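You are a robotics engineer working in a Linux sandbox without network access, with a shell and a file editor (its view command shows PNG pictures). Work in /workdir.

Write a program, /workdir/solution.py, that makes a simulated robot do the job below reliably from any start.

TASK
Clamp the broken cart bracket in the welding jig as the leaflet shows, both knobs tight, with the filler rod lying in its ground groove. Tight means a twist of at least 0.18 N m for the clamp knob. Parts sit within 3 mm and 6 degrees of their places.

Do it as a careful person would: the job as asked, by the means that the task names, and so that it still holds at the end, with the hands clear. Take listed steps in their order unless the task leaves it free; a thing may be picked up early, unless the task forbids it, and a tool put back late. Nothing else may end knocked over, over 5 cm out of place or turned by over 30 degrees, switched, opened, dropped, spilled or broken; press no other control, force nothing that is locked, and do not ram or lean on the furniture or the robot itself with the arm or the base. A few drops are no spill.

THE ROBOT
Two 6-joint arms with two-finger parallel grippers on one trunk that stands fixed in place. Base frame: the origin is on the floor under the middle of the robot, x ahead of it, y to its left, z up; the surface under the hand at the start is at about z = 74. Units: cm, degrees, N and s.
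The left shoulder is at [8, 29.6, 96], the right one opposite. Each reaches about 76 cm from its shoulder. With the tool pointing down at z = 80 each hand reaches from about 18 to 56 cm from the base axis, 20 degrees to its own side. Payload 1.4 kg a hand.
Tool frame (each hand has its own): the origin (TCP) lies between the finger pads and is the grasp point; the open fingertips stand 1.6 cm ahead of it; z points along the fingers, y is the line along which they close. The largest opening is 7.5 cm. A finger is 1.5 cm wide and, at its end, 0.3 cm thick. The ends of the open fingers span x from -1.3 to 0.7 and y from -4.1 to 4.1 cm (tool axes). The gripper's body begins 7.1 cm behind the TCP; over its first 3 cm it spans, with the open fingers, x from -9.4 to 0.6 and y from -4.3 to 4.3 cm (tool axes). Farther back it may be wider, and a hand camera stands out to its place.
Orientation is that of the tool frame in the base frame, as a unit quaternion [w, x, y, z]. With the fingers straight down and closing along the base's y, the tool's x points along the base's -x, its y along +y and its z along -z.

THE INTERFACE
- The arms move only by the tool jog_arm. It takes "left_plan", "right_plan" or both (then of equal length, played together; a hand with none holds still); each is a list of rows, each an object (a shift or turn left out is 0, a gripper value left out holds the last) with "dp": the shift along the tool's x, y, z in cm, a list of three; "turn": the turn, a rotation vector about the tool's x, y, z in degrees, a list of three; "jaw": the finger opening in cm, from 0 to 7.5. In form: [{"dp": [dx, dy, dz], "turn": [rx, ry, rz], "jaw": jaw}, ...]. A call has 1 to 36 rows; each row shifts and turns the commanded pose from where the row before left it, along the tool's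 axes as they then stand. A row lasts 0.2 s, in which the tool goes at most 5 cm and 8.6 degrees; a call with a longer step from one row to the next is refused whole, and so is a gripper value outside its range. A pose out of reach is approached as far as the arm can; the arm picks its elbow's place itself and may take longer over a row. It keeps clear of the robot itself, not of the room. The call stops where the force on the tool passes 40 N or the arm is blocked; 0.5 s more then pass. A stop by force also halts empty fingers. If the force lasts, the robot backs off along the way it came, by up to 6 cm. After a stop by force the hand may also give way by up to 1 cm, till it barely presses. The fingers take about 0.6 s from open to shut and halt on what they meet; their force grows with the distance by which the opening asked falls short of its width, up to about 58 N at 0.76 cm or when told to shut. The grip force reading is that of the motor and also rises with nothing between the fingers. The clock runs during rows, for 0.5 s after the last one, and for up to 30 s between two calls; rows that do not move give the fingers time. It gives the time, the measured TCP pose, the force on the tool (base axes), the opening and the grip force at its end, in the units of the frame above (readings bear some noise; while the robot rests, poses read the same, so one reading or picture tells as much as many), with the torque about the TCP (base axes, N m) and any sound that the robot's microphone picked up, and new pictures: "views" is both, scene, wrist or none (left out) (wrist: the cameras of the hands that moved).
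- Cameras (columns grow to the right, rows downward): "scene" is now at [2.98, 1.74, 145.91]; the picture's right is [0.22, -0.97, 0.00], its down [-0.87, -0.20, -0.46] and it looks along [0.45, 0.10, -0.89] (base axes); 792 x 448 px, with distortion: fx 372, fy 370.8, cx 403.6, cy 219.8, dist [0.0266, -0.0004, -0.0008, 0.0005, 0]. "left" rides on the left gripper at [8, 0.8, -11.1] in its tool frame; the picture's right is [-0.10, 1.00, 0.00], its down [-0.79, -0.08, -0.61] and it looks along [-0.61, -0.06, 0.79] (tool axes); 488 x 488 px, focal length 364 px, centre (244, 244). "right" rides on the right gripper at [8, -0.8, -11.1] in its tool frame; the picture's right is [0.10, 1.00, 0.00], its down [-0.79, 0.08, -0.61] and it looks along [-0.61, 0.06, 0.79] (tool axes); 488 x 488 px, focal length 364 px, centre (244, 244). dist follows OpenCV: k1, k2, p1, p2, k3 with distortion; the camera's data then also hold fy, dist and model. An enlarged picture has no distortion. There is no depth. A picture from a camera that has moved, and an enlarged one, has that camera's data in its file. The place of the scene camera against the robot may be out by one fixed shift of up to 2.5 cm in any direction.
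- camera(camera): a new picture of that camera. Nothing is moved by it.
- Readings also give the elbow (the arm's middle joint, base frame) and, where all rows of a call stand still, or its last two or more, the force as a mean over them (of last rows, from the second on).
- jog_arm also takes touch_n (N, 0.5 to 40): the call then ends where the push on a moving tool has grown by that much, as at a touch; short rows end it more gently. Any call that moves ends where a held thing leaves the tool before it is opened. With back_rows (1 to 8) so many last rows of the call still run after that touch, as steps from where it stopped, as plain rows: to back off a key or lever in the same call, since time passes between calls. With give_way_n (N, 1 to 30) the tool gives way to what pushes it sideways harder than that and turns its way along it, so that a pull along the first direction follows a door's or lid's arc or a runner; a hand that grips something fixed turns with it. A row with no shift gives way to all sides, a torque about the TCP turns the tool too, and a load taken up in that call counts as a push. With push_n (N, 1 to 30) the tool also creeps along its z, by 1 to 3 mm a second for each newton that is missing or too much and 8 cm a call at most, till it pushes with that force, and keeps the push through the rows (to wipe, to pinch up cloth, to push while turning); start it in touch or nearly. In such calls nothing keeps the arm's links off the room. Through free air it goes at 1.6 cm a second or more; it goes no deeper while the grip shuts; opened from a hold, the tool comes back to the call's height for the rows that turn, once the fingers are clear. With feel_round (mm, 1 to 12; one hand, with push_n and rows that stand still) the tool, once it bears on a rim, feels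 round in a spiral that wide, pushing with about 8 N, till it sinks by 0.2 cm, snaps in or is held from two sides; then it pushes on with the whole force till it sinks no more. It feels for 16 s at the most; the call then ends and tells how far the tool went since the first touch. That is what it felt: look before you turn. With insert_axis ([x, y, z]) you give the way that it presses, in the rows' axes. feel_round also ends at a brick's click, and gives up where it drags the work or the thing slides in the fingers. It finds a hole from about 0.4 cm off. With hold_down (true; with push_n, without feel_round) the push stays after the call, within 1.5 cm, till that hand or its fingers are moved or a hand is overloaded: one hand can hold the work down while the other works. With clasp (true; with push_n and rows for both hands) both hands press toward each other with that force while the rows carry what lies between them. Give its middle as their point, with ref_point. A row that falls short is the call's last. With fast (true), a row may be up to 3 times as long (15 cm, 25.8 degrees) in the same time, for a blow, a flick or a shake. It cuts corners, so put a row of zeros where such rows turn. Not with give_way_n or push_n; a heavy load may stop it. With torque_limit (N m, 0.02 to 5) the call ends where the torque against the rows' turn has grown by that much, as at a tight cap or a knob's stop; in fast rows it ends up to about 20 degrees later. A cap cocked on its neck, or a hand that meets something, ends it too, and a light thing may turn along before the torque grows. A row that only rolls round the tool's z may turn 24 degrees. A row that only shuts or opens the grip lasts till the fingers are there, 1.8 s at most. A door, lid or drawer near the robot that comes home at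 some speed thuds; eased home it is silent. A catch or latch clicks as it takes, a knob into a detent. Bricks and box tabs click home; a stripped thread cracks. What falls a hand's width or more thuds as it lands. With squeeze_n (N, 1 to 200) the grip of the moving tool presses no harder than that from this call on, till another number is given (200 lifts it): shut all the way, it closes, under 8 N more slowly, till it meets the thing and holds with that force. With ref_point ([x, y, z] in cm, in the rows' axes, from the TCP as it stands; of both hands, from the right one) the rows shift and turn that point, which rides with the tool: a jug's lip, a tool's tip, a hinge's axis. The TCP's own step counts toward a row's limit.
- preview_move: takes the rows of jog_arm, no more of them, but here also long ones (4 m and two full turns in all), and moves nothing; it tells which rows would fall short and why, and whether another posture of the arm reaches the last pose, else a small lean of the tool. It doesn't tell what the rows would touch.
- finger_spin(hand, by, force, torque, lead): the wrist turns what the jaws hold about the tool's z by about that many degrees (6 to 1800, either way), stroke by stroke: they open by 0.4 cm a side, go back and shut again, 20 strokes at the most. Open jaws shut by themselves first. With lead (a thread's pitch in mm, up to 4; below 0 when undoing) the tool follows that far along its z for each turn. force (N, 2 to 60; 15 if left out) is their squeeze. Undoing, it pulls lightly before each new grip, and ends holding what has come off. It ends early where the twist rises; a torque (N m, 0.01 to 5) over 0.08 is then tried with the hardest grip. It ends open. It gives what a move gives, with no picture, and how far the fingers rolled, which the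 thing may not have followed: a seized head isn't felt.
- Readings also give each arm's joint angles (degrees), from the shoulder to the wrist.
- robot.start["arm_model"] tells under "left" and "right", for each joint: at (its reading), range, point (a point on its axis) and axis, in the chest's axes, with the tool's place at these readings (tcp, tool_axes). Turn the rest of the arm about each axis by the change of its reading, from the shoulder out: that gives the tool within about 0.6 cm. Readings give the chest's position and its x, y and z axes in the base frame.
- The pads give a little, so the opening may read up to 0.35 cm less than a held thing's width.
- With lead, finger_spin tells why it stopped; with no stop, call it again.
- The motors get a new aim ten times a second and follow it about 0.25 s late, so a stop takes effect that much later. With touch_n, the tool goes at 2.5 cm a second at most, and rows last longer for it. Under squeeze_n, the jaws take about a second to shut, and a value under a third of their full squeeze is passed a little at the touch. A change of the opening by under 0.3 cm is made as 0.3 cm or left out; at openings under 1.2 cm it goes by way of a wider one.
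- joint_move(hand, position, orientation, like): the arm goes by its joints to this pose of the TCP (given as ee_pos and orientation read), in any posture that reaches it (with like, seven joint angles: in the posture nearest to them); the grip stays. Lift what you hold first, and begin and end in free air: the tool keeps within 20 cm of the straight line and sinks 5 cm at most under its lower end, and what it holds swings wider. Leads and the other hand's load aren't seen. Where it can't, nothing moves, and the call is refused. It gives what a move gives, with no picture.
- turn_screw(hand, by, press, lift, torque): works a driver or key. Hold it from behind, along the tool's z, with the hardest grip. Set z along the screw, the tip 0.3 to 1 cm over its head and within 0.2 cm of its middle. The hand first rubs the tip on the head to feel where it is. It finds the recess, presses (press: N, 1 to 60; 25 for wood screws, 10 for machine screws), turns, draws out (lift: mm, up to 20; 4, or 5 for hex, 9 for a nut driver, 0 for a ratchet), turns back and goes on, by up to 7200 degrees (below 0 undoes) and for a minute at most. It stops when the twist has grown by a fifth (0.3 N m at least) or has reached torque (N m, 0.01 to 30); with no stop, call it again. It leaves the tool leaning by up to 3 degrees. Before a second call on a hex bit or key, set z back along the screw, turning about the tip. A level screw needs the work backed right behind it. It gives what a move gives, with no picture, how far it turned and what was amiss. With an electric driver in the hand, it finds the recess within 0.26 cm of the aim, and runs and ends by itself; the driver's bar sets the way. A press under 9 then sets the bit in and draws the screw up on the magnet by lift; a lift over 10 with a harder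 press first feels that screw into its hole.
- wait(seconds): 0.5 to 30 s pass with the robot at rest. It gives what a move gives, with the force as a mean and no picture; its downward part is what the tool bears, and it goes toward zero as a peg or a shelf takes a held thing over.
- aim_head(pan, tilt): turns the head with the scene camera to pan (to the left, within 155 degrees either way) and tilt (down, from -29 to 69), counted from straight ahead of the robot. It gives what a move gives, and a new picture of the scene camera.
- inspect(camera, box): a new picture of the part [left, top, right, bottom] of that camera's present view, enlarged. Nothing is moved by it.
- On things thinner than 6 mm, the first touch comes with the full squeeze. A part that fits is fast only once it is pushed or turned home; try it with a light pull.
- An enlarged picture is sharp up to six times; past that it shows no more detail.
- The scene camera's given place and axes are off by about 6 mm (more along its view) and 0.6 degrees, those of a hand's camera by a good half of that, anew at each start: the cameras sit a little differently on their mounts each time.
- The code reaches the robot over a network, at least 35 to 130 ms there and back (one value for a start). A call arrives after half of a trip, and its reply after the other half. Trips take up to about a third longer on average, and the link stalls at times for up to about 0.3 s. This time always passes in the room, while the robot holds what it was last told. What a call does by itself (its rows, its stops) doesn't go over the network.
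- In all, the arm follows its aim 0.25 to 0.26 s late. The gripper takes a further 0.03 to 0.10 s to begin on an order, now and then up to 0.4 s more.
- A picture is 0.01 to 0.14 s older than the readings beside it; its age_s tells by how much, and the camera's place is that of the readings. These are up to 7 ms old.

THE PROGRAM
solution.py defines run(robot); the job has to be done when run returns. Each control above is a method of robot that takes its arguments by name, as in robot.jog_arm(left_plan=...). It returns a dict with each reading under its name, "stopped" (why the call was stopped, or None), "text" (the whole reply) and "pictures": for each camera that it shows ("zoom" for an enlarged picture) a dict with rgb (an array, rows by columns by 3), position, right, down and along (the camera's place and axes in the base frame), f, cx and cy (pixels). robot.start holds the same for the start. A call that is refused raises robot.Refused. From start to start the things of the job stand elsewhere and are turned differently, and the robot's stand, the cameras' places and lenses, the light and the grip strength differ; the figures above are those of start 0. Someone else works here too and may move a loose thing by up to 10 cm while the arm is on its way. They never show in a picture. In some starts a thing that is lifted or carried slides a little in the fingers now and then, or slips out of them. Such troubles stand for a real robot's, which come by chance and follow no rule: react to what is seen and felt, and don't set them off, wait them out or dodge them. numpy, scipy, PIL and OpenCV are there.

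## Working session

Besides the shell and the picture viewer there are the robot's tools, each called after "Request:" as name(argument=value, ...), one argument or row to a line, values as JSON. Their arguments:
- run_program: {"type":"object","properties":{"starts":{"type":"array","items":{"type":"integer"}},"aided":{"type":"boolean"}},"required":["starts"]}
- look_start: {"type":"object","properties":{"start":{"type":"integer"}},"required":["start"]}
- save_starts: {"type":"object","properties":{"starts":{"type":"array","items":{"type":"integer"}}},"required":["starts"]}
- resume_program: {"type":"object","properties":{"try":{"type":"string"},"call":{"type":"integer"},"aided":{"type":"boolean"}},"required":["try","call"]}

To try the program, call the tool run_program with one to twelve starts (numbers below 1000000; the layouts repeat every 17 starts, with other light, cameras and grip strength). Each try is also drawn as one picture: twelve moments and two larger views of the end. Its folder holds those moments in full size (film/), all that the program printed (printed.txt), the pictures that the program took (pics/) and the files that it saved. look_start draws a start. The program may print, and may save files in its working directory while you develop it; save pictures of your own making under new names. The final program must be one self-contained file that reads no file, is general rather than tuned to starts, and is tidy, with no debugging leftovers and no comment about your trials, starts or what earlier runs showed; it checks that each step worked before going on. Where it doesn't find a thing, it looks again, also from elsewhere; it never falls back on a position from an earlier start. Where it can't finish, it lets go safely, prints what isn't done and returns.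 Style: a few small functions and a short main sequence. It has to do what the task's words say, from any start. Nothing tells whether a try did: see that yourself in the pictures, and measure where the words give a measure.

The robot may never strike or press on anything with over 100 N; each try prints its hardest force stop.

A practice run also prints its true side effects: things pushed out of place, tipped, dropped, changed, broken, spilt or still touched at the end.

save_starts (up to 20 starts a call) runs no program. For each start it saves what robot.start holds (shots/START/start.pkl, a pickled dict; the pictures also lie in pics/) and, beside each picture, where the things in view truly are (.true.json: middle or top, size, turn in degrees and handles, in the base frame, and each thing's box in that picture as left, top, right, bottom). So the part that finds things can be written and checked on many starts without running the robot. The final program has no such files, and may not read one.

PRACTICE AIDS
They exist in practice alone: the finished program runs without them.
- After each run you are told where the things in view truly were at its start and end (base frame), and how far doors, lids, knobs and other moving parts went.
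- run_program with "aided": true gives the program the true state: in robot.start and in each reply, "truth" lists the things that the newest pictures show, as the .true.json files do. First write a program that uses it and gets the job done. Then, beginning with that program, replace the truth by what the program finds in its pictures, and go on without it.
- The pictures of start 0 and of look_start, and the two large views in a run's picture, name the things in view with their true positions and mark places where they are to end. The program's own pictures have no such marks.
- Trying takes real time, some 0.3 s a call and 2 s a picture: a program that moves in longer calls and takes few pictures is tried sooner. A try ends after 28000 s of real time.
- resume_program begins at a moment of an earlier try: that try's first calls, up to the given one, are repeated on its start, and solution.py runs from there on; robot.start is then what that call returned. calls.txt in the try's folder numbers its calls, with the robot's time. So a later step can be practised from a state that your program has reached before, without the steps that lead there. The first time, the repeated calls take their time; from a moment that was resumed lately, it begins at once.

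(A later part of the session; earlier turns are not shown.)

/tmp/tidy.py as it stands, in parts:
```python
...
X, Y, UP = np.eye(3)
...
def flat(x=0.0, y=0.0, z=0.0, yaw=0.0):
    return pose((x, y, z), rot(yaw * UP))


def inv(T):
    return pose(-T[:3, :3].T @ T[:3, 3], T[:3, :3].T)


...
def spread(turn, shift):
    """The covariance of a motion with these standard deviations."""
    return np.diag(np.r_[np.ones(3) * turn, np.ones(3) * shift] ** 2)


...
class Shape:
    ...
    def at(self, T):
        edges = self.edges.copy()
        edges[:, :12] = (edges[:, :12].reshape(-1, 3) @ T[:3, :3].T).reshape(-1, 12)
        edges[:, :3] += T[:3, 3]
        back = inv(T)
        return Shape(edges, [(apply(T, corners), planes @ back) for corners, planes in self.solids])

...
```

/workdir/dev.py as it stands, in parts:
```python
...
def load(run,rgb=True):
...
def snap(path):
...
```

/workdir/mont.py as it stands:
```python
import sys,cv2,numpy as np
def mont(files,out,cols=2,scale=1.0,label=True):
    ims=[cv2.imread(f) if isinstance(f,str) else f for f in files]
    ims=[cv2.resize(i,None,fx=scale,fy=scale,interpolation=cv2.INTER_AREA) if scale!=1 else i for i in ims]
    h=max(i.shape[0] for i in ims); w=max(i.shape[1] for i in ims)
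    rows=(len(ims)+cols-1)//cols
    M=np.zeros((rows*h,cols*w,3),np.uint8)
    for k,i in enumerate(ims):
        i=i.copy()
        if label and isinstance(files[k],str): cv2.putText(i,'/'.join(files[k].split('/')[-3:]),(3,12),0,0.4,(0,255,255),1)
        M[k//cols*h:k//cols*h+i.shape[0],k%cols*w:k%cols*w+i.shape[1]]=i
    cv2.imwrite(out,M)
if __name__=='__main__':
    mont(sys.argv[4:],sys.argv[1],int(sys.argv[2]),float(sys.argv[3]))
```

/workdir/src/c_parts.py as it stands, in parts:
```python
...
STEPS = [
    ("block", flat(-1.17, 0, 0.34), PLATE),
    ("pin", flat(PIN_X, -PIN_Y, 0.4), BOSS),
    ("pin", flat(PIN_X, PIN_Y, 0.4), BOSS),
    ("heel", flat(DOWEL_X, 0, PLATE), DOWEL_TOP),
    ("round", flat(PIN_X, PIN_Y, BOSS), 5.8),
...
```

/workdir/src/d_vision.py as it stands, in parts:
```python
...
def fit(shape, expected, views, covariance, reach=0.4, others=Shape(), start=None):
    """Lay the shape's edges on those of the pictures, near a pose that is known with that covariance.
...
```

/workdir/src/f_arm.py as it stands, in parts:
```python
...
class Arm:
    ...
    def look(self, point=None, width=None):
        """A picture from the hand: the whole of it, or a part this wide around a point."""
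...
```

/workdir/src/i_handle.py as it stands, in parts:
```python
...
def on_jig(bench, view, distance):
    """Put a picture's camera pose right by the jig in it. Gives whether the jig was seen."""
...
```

```bash
cd /workdir && for s in 106 122 118 127; do echo == $s; grep -n "STEP rod\|STEP slide\|SEATED rod\|examined rod\|slide" runs/033_start$s/dbg.txt | cut -c1-260; done; ls runs/033_start106 | head -50; tail -22 runs/033_start106/dbg.txt | cut -c1-250
```

```text
== 106
354:[582 1017s] STEP rod right 0.02 [ 33.51 -20.07  77.18  25.94  15.    -0.  ] [42.51 -1.48 80.2   0.09 15.    0.  ] twist 0.00 [-0.43  0.    1.78] 2.30
370:[611 1059s] SEATED rod 0.62 [ 0.3   0.07 -0.05 -0.15  0.04  0.11] d098 d099 d100
== 122
389:[827 1252s] STEP rod right 0.36 [ 31.57 -15.35  77.15   6.3    5.    -0.  ] [44.23 -7.12 80.16  0.31  5.    0.  ] twist 0.00 [-0.25  0.    1.74] 2.30
405:[856 1298s] SEATED rod 0.70 [-0.51 -0.19 -0.13  0.09 -0.02  0.1 ] d107 d108 d109
== 118
400:[657 1123s] STEP rod right 0.02 [ 39.01 -16.61  77.16 -29.48  20.     0.  ] [41.85  3.15 80.2   0.18 20.   -0.  ] twist 0.00 [ 0.52 -0.    1.78] 2.30
415:[684 1164s] SEATED rod 0.67 [ 0.33 -0.83  0.   -0.28 -0.04  0.07] d107 d108 d109
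421:[701 1187s]    examined rod [42.    3.25 75.  ] 0.97 [42.23  3.12 78.06] [-0.01 -0.    1.  ] -0.29 17 d110 d111 d112
422:[703 1197s] STEP slide left 4.25 [40.51  3.11 79.84  0.3  20.    0.  ] [ 0.69  0.04 -0.06] 2.30
426:[711 1212s]    slide 0.32 [ 0.22  0.72 -0.07 -0.41  0.08  0.03] [-2.8  2.2  3.4]
427:[712 1215s]    slide 0.32 [ 0.11  0.98 -0.08 -0.33  0.14  0.04] [-3.7  0.8  3.6]
434:[733 1244s]    examined rod [44.    3.25 75.  ] 0.96 [42.45  3.13 78.1 ] [0.01 0.01 1.  ] -0.24 17 d115 d116 d117
435:[735 1253s] STEP slide left 4.53 [39.33  3.11 79.89  0.32 20.    0.  ] [ 0.47  0.03 -0.1 ] 2.30
439:[743 1263s]    slide 0.00 [-0.03 -0.12  0.11 -0.03 -0.05 -0.05] [-0.9  0.4  1.2]
440:[744 1264s]    slide 0.00 [ 0.21  0.36  0.04  0.   -0.07 -0.06] [ 0.  -0.8 -0.4]
447:[765 1291s]    examined rod [42.    3.25 75.  ] 0.43 [42.16  3.41 78.01] [0.15 0.02 0.99] -0.41 15 d120 d121 d122
453:[778 1308s]    examined rod [29.25  6.5  75.  ] 1.07 [29.42  6.91 73.99] [-0.    0.01  1.  ] -0.01 5 d123 d124 d125
454:[780 1310s] STEP rod left 0.01 [ 29.4    7.43  75.78 -88.08  20.    -0.  ] [41.85  3.15 80.2   0.18 20.   -0.  ] twist 0.00 [ 0.52 -0.    1.78] 2.30
470:[809 1353s] SEATED rod 0.65 [ 0.4  -0.84  0.01 -0.2  -0.03  0.07] d130 d131 d132
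== 127
409:[690 1267s] STEP rod right 0.14 [ 37.47 -18.65  77.18  38.64  25.    -0.  ] [47.11  2.04 80.19  0.23 25.    0.  ] twist 0.00 [-0.6   0.    1.77] 2.30
426:[721 1312s] SEATED rod 0.64 [ 0.41 -0.95 -0.36 -0.22 -0.01  0.03] d109 d110 d111
calls.txt
d001.jpg
d002.jpg
d003.jpg
d004.jpg
d005.jpg
d006.jpg
d007.jpg
d008.jpg
d009.jpg
d010.jpg
d011.jpg
d012.jpg
d013.jpg
d014.jpg
d015.jpg
d016.jpg
d017.jpg
d018.jpg
d019.jpg
d020.jpg
d021.jpg
d022.jpg
d023.jpg
d024.jpg
d025.jpg
d026.jpg
d027.jpg
d028.jpg
d029.jpg
d030.jpg
d031.jpg
d032.jpg
d033.jpg
d034.jpg
d035.jpg
d036.jpg
d037.jpg
d038.jpg
d039.jpg
d040.jpg
d041.jpg
d042.jpg
d043.jpg
d044.jpg
d045.jpg
d046.jpg
d047.jpg
d048.jpg
d049.jpg
[570 1002s]       swing -44 -50 True [ 0.9 -0.8  0.5] [0.3  0.12 0.28] 3.27
[571 1004s]       swing -50 -56 True [ 1.1 -2.  -0.6] [0.16 0.18 0.37] 3.27
[572 1007s]       swing -56 -62 True [ 1.8 -1.6  0.3] [0.05 0.2  0.36] 3.27
[574 1010s]    travel right [ 22. -32. 107.  25.  36.  -0.] hits 0 3 cruise 107.00
[582 1017s] STEP rod right 0.02 [ 33.51 -20.07  77.18  25.94  15.    -0.  ] [42.51 -1.48 80.2   0.09 15.    0.  ] twist 0.00 [-0.43  0.    1.78] 2.30
[582 1018s]    travel right [ 33.51 -20.07  80.63  25.94  15.    -0.  ] hits 0 3 cruise 80.63
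[585 1021s]    locate rod 0.62 [-0.41 -0.09 -0.23  0.01  0.1   0.27] d094
[587 1023s]    locate rod 0.61 [ 0.1  -0.01  0.24 -0.02  0.02  0.01] d095
[589 1025s]    gripped 0.35 0.50 0.50 [-0.08  0.25 -0.24 -0.11  0.09 -0.01] [-0.4 -0.1 -0.2]
[590 1026s]    travel right [33.4  -1.48 82.58  0.09 15.25  0.  ] hits 0 3 cruise 82.58
[594 1032s]    measure 0.70 slid [-0.   -0.31 -0.13 -0.03  0.02  0.05] hand [ 0.18  0.23  0.44 -0.03  0.   -0.07] d096 d097
[594 1032s]       miss [-0.11  0.06 -1.1   9.26  0.04 -2.28] 9.29
[596 1036s]       miss [ 0.16  1.05  0.3  -0.24 -0.41  0.06] 0.48
[598 1039s]       miss [ 0.59  0.17  0.7  -0.03 -0.08  0.16] 0.11
[600 1041s]       miss [ 0.14 -0.33  0.35  0.06 -0.01  0.15] 0.07
[601 1043s]       sink 0.42 [ 0.01  0.   -0.   -0.01 -0.07 -0.15] [1.4 1.  5.3] [-0.07  0.03  0.02]
[602 1044s]       at [-0.06  0.35 -0.31 -0.06 -0.06  0.17]
[603 1046s]       sink 0.19 [-0.   -0.    0.   -0.01  0.01 -0.07] [1.8 1.4 9.4] [-0.12  0.06 -0.02]
[604 1047s]       down [-0.01  0.3  -0.3  -0.06 -0.06  0.08]
[606 1053s]    travel right [ 22. -32. 107.  25.  36.  -0.] hits 0 3 cruise 107.00
[611 1059s] SEATED rod 0.62 [ 0.3   0.07 -0.05 -0.15  0.04  0.11] d098 d099 d100
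[611 1059s] spent {'camera': (114, 73), 'jog_arm': (337, 622), 'aim_head': (1, 2), 'inspect': (93, 73), 'preview_move': (66, 33)}
```

```bash
cd /workdir && python3 mont.py v/a.png 3 0.7 runs/033_start106/d098.jpg runs/033_start106/d099.jpg runs/033_start106/d100.jpg runs/033_start127/d109.jpg runs/033_start127/d110.jpg runs/033_start127/d111.jpg; ls runs/033_start106 | grep -v "^d0\|^d1"; cat runs/033_start106/printed.txt
```

```text
calls.txt
dbg.txt
film
film.png
log.pkl
pics
printed.txt
snap_0049_plan.pkl
snap_0061_measure.pkl
snap_0080_seated.pkl
snap_0087_plan.pkl
snap_0101_measure.pkl
snap_0115_seated.pkl
snap_0122_plan.pkl
snap_0134_measure.pkl
snap_0154_seated.pkl
snap_0161_plan.pkl
snap_0173_measure.pkl
snap_0201_seated.pkl
snap_0208_plan.pkl
snap_0220_measure.pkl
snap_0238_seated.pkl
snap_0245_plan.pkl
snap_0258_measure.pkl
snap_0279_seated.pkl
snap_0286_plan.pkl
snap_0300_measure.pkl
snap_0316_seated.pkl
snap_0323_plan.pkl
snap_0349_plan.pkl
snap_0361_measure.pkl
snap_0377_seated.pkl
snap_0384_plan.pkl
snap_0398_measure.pkl
snap_0481_plan.pkl
snap_0493_measure.pkl
snap_0581_plan.pkl
snap_0593_measure.pkl
snap_0609_seated.pkl
solution.py
Done.
```

View /workdir/v/a.png

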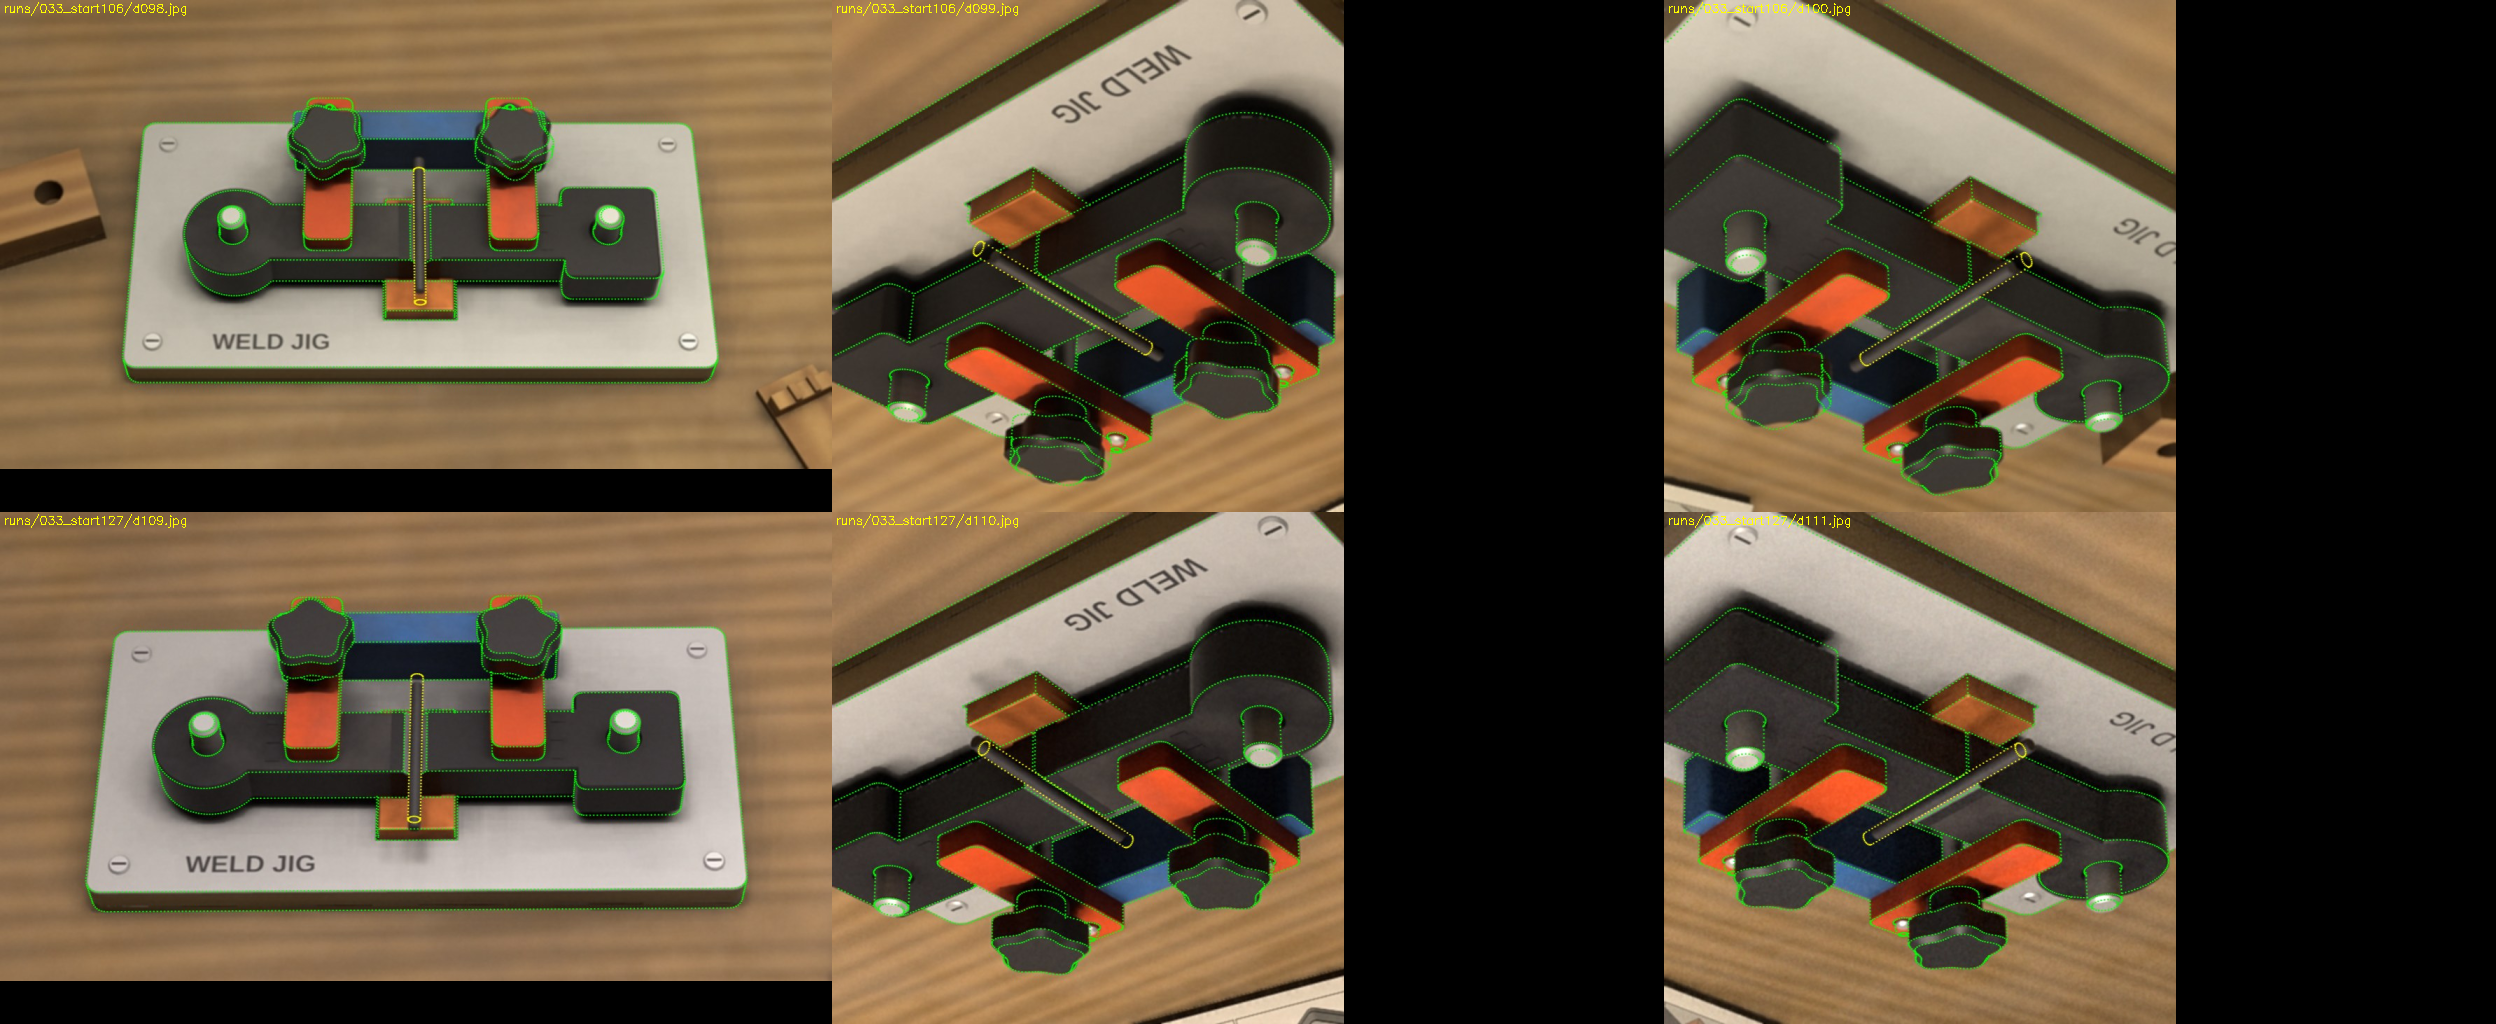

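```bash
cd /workdir && cat > t36.py <<'E'
from dev import *
import sys,re
for run in sys.argv[1:]:
  for f in sorted(glob.glob(f'runs/{run}/snap_*_seated.pkl'))[8:]:
    bench,thing=snap(f)
    if thing.kind!='rod': continue
    middle, fixture = bench.jig[:3, 3] + 2 * UP, bench.fixture(thing).at(bench.jig)
    views = [eye.look(middle, 20) for eye in (bench, *bench.arms)]
    views = [view for view in views if on_jig(bench, view, 2.5)]
    goal=bench.jig@STEPS[-1][1]
    out=[]
    for x in (-0.9,-0.6,-0.3,0,0.3,0.6,0.9):
        T=goal@flat(x)
        seen,score,_=fit(thing.shape,T,views,spread(2,0.3),0.3,fixture)
        out.append(f'{(inv(goal)@seen)[0,3]:5.2f}:{score:.3f}')
    print(f[5:],*out,flush=True)
E
python3 t36.py 033_start106 033_start122 033_start118 033_start127 033_start107 033_start120 033_start121 033_start149 032_start115 032_start102 032_start103 032_start104 032_start105
```

```text
033_start106/snap_0609_seated.pkl -0.90:0.556 -0.48:0.607 -0.40:0.617 -0.14:0.624  0.41:0.700  0.40:0.695  0.77:0.602
033_start122/snap_0854_seated.pkl -0.94:0.607 -0.62:0.649 -0.36:0.656  0.06:0.685  0.35:0.747  0.35:0.745  0.80:0.644
033_start118/snap_0682_seated.pkl -0.88:0.687 -0.64:0.783 -0.38:0.690 -0.10:0.635  0.27:0.593  0.50:0.580  0.88:0.559
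033_start118/snap_0807_seated.pkl -0.91:0.695 -0.69:0.782 -0.33:0.681 -0.08:0.639  0.34:0.577  0.52:0.567  0.88:0.554
033_start127/snap_0719_seated.pkl -0.90:0.681 -0.64:0.769 -0.37:0.689 -0.04:0.635  0.20:0.607  0.60:0.566  0.95:0.560
033_start107/snap_0657_seated.pkl -0.82:0.678 -0.40:0.786 -0.40:0.786 -0.17:0.726  0.27:0.639  0.60:0.603  0.93:0.574
033_start120/snap_0642_seated.pkl -0.84:0.635 -0.56:0.721 -0.54:0.687 -0.06:0.586  0.28:0.542  0.51:0.493  0.94:0.503
033_start121/snap_0711_seated.pkl -0.81:0.775 -0.80:0.778 -0.51:0.694 -0.07:0.616  0.26:0.595  0.58:0.580  0.85:0.541
033_start149/snap_0872_seated.pkl -0.83:0.628 -0.47:0.686 -0.47:0.686 -0.15:0.615  0.19:0.479  0.52:0.510  0.86:0.506
032_start115/snap_0823_seated.pkl -0.86:0.640 -0.60:0.653 -0.32:0.714  0.01:0.636  0.14:0.607  0.52:0.494  0.80:0.521
032_start102/snap_0649_seated.pkl -0.88:0.639 -0.50:0.672 -0.29:0.705 -0.05:0.766  0.21:0.683  0.57:0.646  0.90:0.542
032_start103/snap_0645_seated.pkl -0.86:0.651 -0.56:0.654 -0.33:0.640 -0.06:0.707  0.22:0.608  0.42:0.585  0.76:0.575
032_start104/snap_0655_seated.pkl -0.91:0.637 -0.69:0.654 -0.40:0.673 -0.13:0.728  0.17:0.672  0.51:0.591  0.75:0.578
032_start105/snap_0801_seated.pkl -0.95:0.660 -0.61:0.695 -0.30:0.725 -0.05:0.762  0.21:0.702  0.53:0.658  0.93:0.648
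```

```bash
cd /workdir && for s in 107 120 121 149; do echo == $s; awk '/SEATED rod/{p=1} p' runs/033_start$s/dbg.txt | grep -v "travel\|spent" | cut -c1-200; done
```

```text
== 107
[659 1108s] SEATED rod 0.74 [ 0.43 -0.62 -0.39 -0.4  -0.02  0.01] d103 d104 d105
[676 1132s]    examined rod [41.25  7.75 75.  ] 0.99 [41.71  7.41 78.05] [-0.02  0.01  1.  ] -0.30 15 d106 d107 d108
[678 1141s] STEP slide left 4.53 [38.59  7.38 79.83  0.6  20.    0.  ] [ 0.41  0.02 -0.05] 2.30
[681 1145s]    locate rod 0.64 [-0.01  0.07 -0.14 -0.05  0.1   0.08] d109
[683 1146s]    locate rod 0.59 [-0.03  0.22  0.05 -0.06  0.11  0.12] d110
[686 1149s]    slide 0.35 [-0.16 -0.24  0.2   0.18 -0.08  0.15] [-1.2  0.7  0.7]
[687 1150s]    slide 0.35 [-0.01  0.12  0.   -0.06 -0.07 -0.02] [-2.9  0.7  0.7]
[708 1178s]    examined rod [43.  8. 75.] 0.97 [42.06  7.42 78.  ] [-0.01 -0.    1.  ] -0.34 17 d111 d112 d113
== 120
[644 1100s] SEATED rod 0.64 [ 0.69 -0.69 -0.39 -0.3  -0.01  0.05] d101 d102 d103
[661 1124s]    examined rod [46.25  8.   75.  ] 0.91 [45.97  7.69 78.06] [-0.02  0.    1.  ] -0.29 17 d104 d105 d106
[663 1133s] STEP slide left 4.55 [42.85  7.66 79.84  0.54 20.    0.  ] [ 0.54  0.01 -0.06] 2.30
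[666 1138s]    locate rod 0.55 [-0.01  0.04  0.09  0.07  0.1   0.07] d107
[668 1139s]    locate rod 0.56 [-0.03  0.18  0.14 -0.06  0.05  0.11] d108
[671 1142s]    slide 0.34 [ 0.02 -0.24  0.    0.09 -0.01  0.08] [-1.   0.8 -0.9]
[672 1143s]    slide 0.34 [ 0.12  0.    0.02  0.03 -0.02 -0.05] [-1.2  1.2  1.3]
[693 1171s]    examined rod [47.75  8.25 75.  ] 0.92 [46.56  7.7  78.06] [-0.01 -0.01  1.  ] -0.28 17 d109 d110 d111
== 121
[713 1195s] SEATED rod 0.63 [-0.14 -0.53 -0.16 -0.25 -0.03  0.1 ] d104 d105 d106
[730 1220s]    examined rod [49.75 -2.75 75.  ] 0.92 [48.26 -2.72 78.06] [ 0. -0.  1.] -0.29 17 d107 d108 d109
[732 1228s] STEP slide right 4.30 [46.54 -2.71 79.85 -0.42 20.    0.  ] [ 0.81  0.01 -0.06] 2.30
[735 1233s]    locate rod 0.58 [ 0.   -0.04  0.01  0.08 -0.09  0.07] d110
[737 1235s]    locate rod 0.60 [ 0.04  0.4  -0.26 -0.08 -0.24  0.23] d111
[740 1242s]    slide 0.34 [-0.05  1.17  0.1  -0.72 -0.05 -0.03] [-3.5 -0.7  4.1]
[741 1245s]    slide 0.34 [-0.09  1.86  0.21 -0.61 -0.05 -0.02] [-4.9 -1.   4.5]
[762 1278s]    examined rod [54.   -2.75 75.  ] 0.87 [48.34 -2.72 78.24] [ 0.05 -0.    1.  ] -0.13 17 d112 d113 d114
[764 1280s] STEP rod right 0.08 [47.72 -2.71 80.11 -0.23 25.    0.  ] [47.7  -2.7  80.19 -0.33 25.   -0.  ] twist 0.00 [-0.6   0.    1.77] 2.30
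[767 1287s]    locate rod 0.54 [ 0.    0.08 -0.2   0.07 -0.13 -0.12] d115
[769 1289s]    locate rod 0.64 [ 0.06  0.46  0.06 -0.15 -0.06  0.19] d116
[772 1295s]    gripped 0.00 0.50 0.50 [-0.1   0.05 -0.07  0.03 -0.03  0.14] [-1.7 -0.9  7.7]
[773 1297s] TROUBLE the fingers missed the rod
[794 1328s]    examined rod [50.25 -2.75 75.  ] 0.90 [48.51 -2.73 78.07] [-0.01  0.    1.  ] -0.28 17 d117 d118 d119
[796 1336s] STEP slide right 4.70 [45.4  -2.71 79.86 -0.36 20.    0.  ] [ 0.55  0.02 -0.07] 2.30
[799 1342s]    locate rod 0.56 [ 0.01  0.06 -0.04  0.04 -0.12  0.13] d120
[801 1344s]    locate rod 0.57 [ 0.02  0.23 -0.23  0.02 -0.17  0.09] d121
[804 1347s]    slide 0.34 [ 0.01 -0.1  -0.11  0.11  0.    0.07] [ 0.  -0.8 -0.2]
[805 1348s]    slide 0.34 [0.1  0.01 0.02 0.02 0.07 0.02] [-0.3  0.7  0.9]
[826 1379s]    examined rod [54.   -2.75 75.  ] 0.88 [49.11 -2.74 78.07] [-0.01  0.01  1.  ] -0.28 17 d122 d123 d124
== 149
[874 1617s] SEATED rod 0.61 [ 0.84 -0.16 -0.05 -0.47  0.04  0.08] d143 d144 d145
[891 1637s]    examined rod [54.    1.75 75.  ] 0.98 [52.63  1.65 78.08] [ 0. -0.  1.] -0.27 17 d146 d147 d148
[893 1644s] STEP slide left 4.87 [49.43  1.64 79.85  0.31 25.    0.  ] [ 0.48 -0.04 -0.08] 2.30
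[896 1648s]    locate rod 0.58 [-0.02  0.07 -0.36 -0.13  0.15  0.1 ] d149
[898 1650s]    locate rod 0.64 [-0.05  0.37  0.21 -0.04  0.2   0.11] d150
[901 1656s]    slide 0.30 [ 0.28  0.61 -0.18 -0.37  0.1  -0.01] [-2.9  1.7  2. ]
[902 1659s]    slide 0.30 [ 0.53  0.83 -0.24 -0.31  0.08 -0.04] [-3.9  1.3  2.6]
[923 1684s]    examined rod [54.75  1.75 75.  ] 0.93 [52.75  1.65 78.06] [0.   0.01 1.  ] -0.28 15 d151 d152 d153
[925 1690s] STEP slide left 4.87 [49.55  1.63 79.83  0.32 25.    0.  ] [ 0.36 -0.04 -0.06] 2.30
[928 1694s]    locate rod 0.63 [-0.02  0.03 -0.35 -0.08  0.16  0.06] d154
[930 1696s]    locate rod 0.61 [-0.04  0.22 -0.19 -0.12 -0.03  0.08] d155
[934 1701s]    slide 0.33 [ 0.2   0.11  0.16 -0.07  0.05  0.07] [-2.   1.2  0.8]
[935 1704s]    slide 0.33 [ 0.19 -0.21 -0.31  0.01  0.08  0.04] [ 0.5 -0.1  1.4]
[956 1731s]    examined rod [54.5   1.75 75.  ] 0.95 [53.12  1.66 78.06] [-0.  0.  1.] -0.28 17 d156 d157 d158
```

```bash
cd /workdir && echo == 114; awk '/STEP round/{p=1} p' runs/033_start114/dbg.txt | grep -v "spent\|found" | cut -c1-260 | head -50
```

```text
== 114
[227 337s] STEP round left 3.60 [20.39 11.58 76.06 54.05  0.   -0.  ] [  43.14    6.97   78.38 -104.8    -0.      0.  ] twist 0.00 [0.04 0.14 2.04] 6.30
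[227 337s]    travel left [20.39 11.58 80.66 54.05  0.   -0.  ] hits 0 3 cruise 80.76
[229 339s]    stop jog_arm stopped in row 17 (left hand): the arm was blocked (arm near the robot's body); the commanded pose is now the measured one
[229 339s]    short ["stopped in row 17 (left hand): the arm was blocked (arm near the robot's body); the commanded pose is now the measured one"] [-1.62  2.25  6.15 -0.18 -1.13 -2.4 ]
[229 339s] TROUBLE the left arm did not get to where it should
[231 341s]    travel left [ 22.  32. 107. -25.  36.   0.] hits 0 3 cruise 107.00
[349 384s] STEP push right 7.29 [23.93 20.72 76.   69.04 30.   -0.  ] [-1.79 -4.67  0.  ]
[349 384s]    travel right [23.93 20.72 80.72 69.04 30.   -0.  ] hits 0 3 cruise 80.98
[352 390s]    locate round 0.84 [ 0.41 -0.12 -0.22 -0.11  0.02  0.5 ] d045
[354 392s]    locate round 0.80 [ 0.17 -0.08 -0.11 -0.01  0.01 -0.1 ] d046
[357 395s]    short ["right hand out of reach, approached as far as the arm can: row 9 (row 9: the arm would meet the robot's body; short by 0.5 cm and 0.0 degrees)"] [-0.39  0.33  0.11 -0.86 -2.3   0.01]
[358 397s]    travel right [ 22. -32. 107.  25.  36.  -0.] hits 0 3 cruise 107.00
[477 446s] STEP push right 7.48 [22.85 17.64 76.03 69.14 15.    0.  ] [-1.78 -4.67  0.  ]
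[477 447s]    travel right [22.85 17.64 80.73 69.14 15.    0.  ] hits 0 3 cruise 80.73
[480 451s]    locate round 0.88 [-0.55  0.24 -0.49 -0.04  0.19  0.32] d047
[482 452s]    locate round 0.86 [-0.47  0.13 -0.16  0.14 -0.05 -0.  ] d048
[484 455s]    short ["right hand out of reach, approached as far as the arm can: row 9 (row 9: the arm would meet the robot's body; short by 0.5 cm and 0.0 degrees)"] [-0.1   0.01 -0.21 -0.47 -1.99 -0.05]
[485 457s]    travel right [ 22. -32. 107.  25.  36.  -0.] hits 0 3 cruise 107.00
[492 475s]    travel right [ 22. -32. 107.  25.  36.  -0.] hits 0 3 cruise 107.00
[494 493s]    examined round [ 47.75 -58.5   75.  ] 0.38 [ 45.69 -58.2   75.94] [-0.07 -0.04 -1.  ] -0.24 11 d049
[495 498s]    travel right [ 22. -32. 107.  25.  36.  -0.] hits 0 3 cruise 107.00
[497 508s]    examined round [ 51.25 -59.5   75.  ] 0.39 [ 45.67 -58.17  75.93] [-0.07 -0.03 -1.  ] -0.23 11 d050
[500 512s]    travel left [ 17.82   7.47  88.81 -26.14  -5.     0.  ] hits 0 3 cruise 88.81
[501 513s]    travel left [ 17.82   7.47  88.81 -26.14  -5.     0.  ] hits 0 3 cruise 88.81
[506 517s]    travel left [ 18.99   7.95  88.81 -96.14  -5.     0.  ] hits 0 3 cruise 88.81
[507 517s]    travel left [ 18.99   7.95  88.81 -96.14  -5.     0.  ] hits 0 3 cruise 88.81
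[510 522s]    travel left [ 22.  32. 107. -25.  36.   0.] hits 0 3 cruise 107.00
[512 544s]    examined round [18.75  6.87 75.  ] 0.45 [21.83  6.57 73.75] [ 0.02 -0.02  1.  ] -0.31 21 d051 d052 d053
[514 550s]    travel right [42.88 -7.14 86.99 71.41 15.    0.  ] hits 0 3 cruise 86.99
[515 551s]    travel right [42.88 -7.14 86.99 71.41 15.    0.  ] hits 0 3 cruise 86.99
[519 556s]    travel right [38.75 -2.29 86.99  1.41 15.    0.  ] hits 0 3 cruise 86.99
[520 557s]    travel right [38.75 -2.29 86.99  1.41 15.    0.  ] hits 0 3 cruise 86.99
[523 562s]    travel right [ 22. -32. 107.  25.  36.  -0.] hits 0 3 cruise 107.00
[525 606s]    examined round [44.28 -1.77 75.  ] 0.32 [38.97 -0.15 77.99] [-1.    0.03 -0.07] -0.30 69 d054 d055 d056
[525 607s] TROUBLE no round is to be seen
[530 628s]    travel right [ 22. -32. 107.  25.  36.  -0.] hits 0 3 cruise 107.00
[532 635s]    examined round [ 51.25 -60.25  75.  ] 0.44 [ 44.63 -53.74  82.41] [ 0.02  1.   -0.01] -0.18 11 d057
[535 638s]    travel left [ 17.82   7.47  88.81 -26.14  -5.     0.  ] hits 0 3 cruise 88.81
[536 639s]    travel left [ 17.82   7.47  88.81 -26.14  -5.     0.  ] hits 0 3 cruise 88.81
[541 644s]    travel left [ 18.99   7.95  88.81 -96.14  -5.     0.  ] hits 0 3 cruise 88.81
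[542 644s]    travel left [ 18.99   7.95  88.81 -96.14  -5.     0.  ] hits 0 3 cruise 88.81
[545 649s]    travel left [ 22.  32. 107. -25.  36.   0.] hits 0 3 cruise 107.00
[547 663s]    examined round [18.75  6.87 75.  ] 0.42 [21.67  5.34 74.37] [0.02 0.02 1.  ] 0.13 21 d058 d059 d060
[549 671s]    travel right [42.88 -7.14 86.99 71.41 15.    0.  ] hits 0 3 cruise 86.99
[550 672s]    travel right [42.88 -7.14 86.99 71.41 15.    0.  ] hits 0 3 cruise 86.99
[554 678s]    travel right [38.75 -2.29 86.99  1.41 15.    0.  ] hits 0 3 cruise 86.99
[555 679s]    travel right [38.75 -2.29 86.99  1.41 15.    0.  ] hits 0 3 cruise 86.99
[558 684s]    travel right [ 22. -32. 107.  25.  36.  -0.] hits 0 3 cruise 107.00
[560 721s]    examined round [44.28 -1.77 75.  ] 0.33 [38.99 -0.14 77.97] [-1.    0.03 -0.07] -0.32 65 d061 d062 d063
[560 721s] TROUBLE no round is to be seen
```

```bash
cd /workdir && for d in runs/*_start*; do s=${d##*start}; if [ $((s%17)) = 12 ] && [ -f $d/dbg.txt ]; then echo $d; grep "STEP round\|STEP push" $d/dbg.txt | cut -c1-200; fi; done; sed -n 225,232p runs/033_start114/calls.txt | cut -c1-200; python3 - <<'E'
from dev import *
L=load('033_start114',False)
for k in (228,229,230): print(L[k][0], L[k][2].get('text','')[:1500]); print()
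E
ls runs/033_start114/film
```

```text
runs/023_start29
runs/028_start29
[222 380s] STEP round left 3.83 [22.63 18.13 76.13 68.65 10.   -0.  ] [ 42.64  -0.53  78.46 -90.19  10.     0.  ] twist 0.00 [ 0.   -7.06  2.12] 4.74
runs/030_start12
[257 488s] STEP round left 3.79 [22.78 16.65 76.14 68.97 10.   -0.  ] [ 42.88  -1.9   78.46 -89.91  10.     0.  ] twist 0.00 [ 0.   -7.06  2.12] 4.74
[309 563s] STEP round left 3.76 [20.54  9.78 76.04 24.96  0.   -0.  ] [  42.91    5.3    78.38 -104.91   -0.      0.  ] twist 0.00 [0.04 0.14 2.04] 6.30
[397 596s] STEP round left 4.72 [ 20.74  10.11  76.19  40.09 -20.    -0.  ] [ 25.75  13.42  76.19 -90.   -20.     0.  ] twist 0.00 [ 0.   -0.24  2.19] 6.29
[422 621s] STEP round left 0.02 [ 25.6   14.29  76.14 -87.15  20.     0.  ] [ 42.87   5.68  78.47 -89.91  20.     0.  ] twist 0.00 [-0.    0.52  2.13] 6.29
runs/031_start12
[327 428s] STEP round left 3.79 [22.77 16.65 76.14 68.99 10.   -0.  ] [ 42.88  -1.9   78.46 -89.92  10.     0.  ] twist 0.00 [ 0.   -7.06  2.12] 4.74
runs/033_start114
[227 337s] STEP round left 3.60 [20.39 11.58 76.06 54.05  0.   -0.  ] [  43.14    6.97   78.38 -104.8    -0.      0.  ] twist 0.00 [0.04 0.14 2.04] 6.30
[349 384s] STEP push right 7.29 [23.93 20.72 76.   69.04 30.   -0.  ] [-1.79 -4.67  0.  ]
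[477 446s] STEP push right 7.48 [22.85 17.64 76.03 69.14 15.    0.  ] [-1.78 -4.67  0.  ]
225 248.8 s preview_move
226 248.9 s preview_move
227 249.0 s preview_move
228 249.3 s preview_move
229 253.7 s jog_arm
230 254.7 s jog_arm
231 256.4 s jog_arm
232 256.8 s preview_move
preview_move every row is in reach

jog_arm clock: 253.7
left_ee_pos: [20.56, 12.32, 82.62]
left_orientation: [0.014, -0.423, 0.906, 0.027]
left_wrist_force: [-0.1, -0.1, -0.9]
left_moment: [-0.01, -0.04, 0.02]
left_width: 6.26
left_grasp_force: 0.0
left_joint angles: [41.4, 3.3, 0.0, 138.4, 40.4, 92.6, 91.5]
left_elbow: [8.61, 27.7, 122.4]
right_ee_pos: [22.21, -33.24, 106.7]
right_orientation: [0.319, -0.223, 0.92, 0.047]
right_wrist_force: [1.0, 0.2, -0.2]
right_moment: [0.01, 0.0, 0.01]
right_width: 2.41
right_grasp_force: 0.0
right_joint angles: [-28.6, -37.5, 0.0, 112.2, 79.3, 61.9, -49.3]
right_elbow: [-6.29, -23.32, 116.99]
left joints allow a turn about the tool's z of: [100.0, 0.0]
chest position: [0.02, -0.01, 96.0]
chest axes: [[1.0, 0.0, 0.0], [0.0, 1.0, 0.0], [0.0, 0.0, 1.0]]
head pan, tilt: [0.0, 58.0]
stops so far: 1
stopped in row 17 (left hand): the arm was blocked (arm near the robot's body); the commanded pose is now the measured one

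jog_arm clock: 254.7
left_ee_pos: [20.63, 12.22, 82.65]
left_orientation: [0.014, -0.423, 0.906, 0.025]
left_wrist_force: [1.6, -0.1, 3.9]
left_mean force: [1.15, -0.18, 3.08]
left_moment: [0.17, 0.19, -0.05]
left_width: 7.24
left_grasp_force: 0.0
left_joint angles: [41.4, 3.3, 0.0, 138.4, 40.2, 92.6, 91.6]
left_elbow: [8.61, 27.7, 122.4]
right_ee_pos: [22.21, -33.24, 106.7]
right_orientation: [0.319, -0.223, 0.92, 0.047]
right_wrist_force: [-0.6, -0.4, 0.3]
right_mean force: [0.29, 0.03, -0.16]
right_moment: [0.01, 0.01, 0.01]
right_width: 2.41
right_grasp_force: 0.1
right_joint angles: [-28.6, -37.5, 0.0, 112.2, 79.3, 61.9, -49.3]
right_elbow: [-6.29, -23.32, 116.99]
left joints allow a turn about the tool's z of: [90.0, 0.0]
chest position: [0.02, -0.01, 96.0]
chest axes: [[1.0, 0.0, 0.0], [0.0, 1.0, 0.0], [0.0, 0.0, 1.0]]
head pan, tilt: [0.0, 58.0]
stops so far: 1

00_0s.png
01_24s.png
02_52s.png
03_89s.png
04_112s.png
05_143s.png
06_195s.png
07_246s.png
08_307s.png
09_385s.png
10_483s.png
11_597s.png
```

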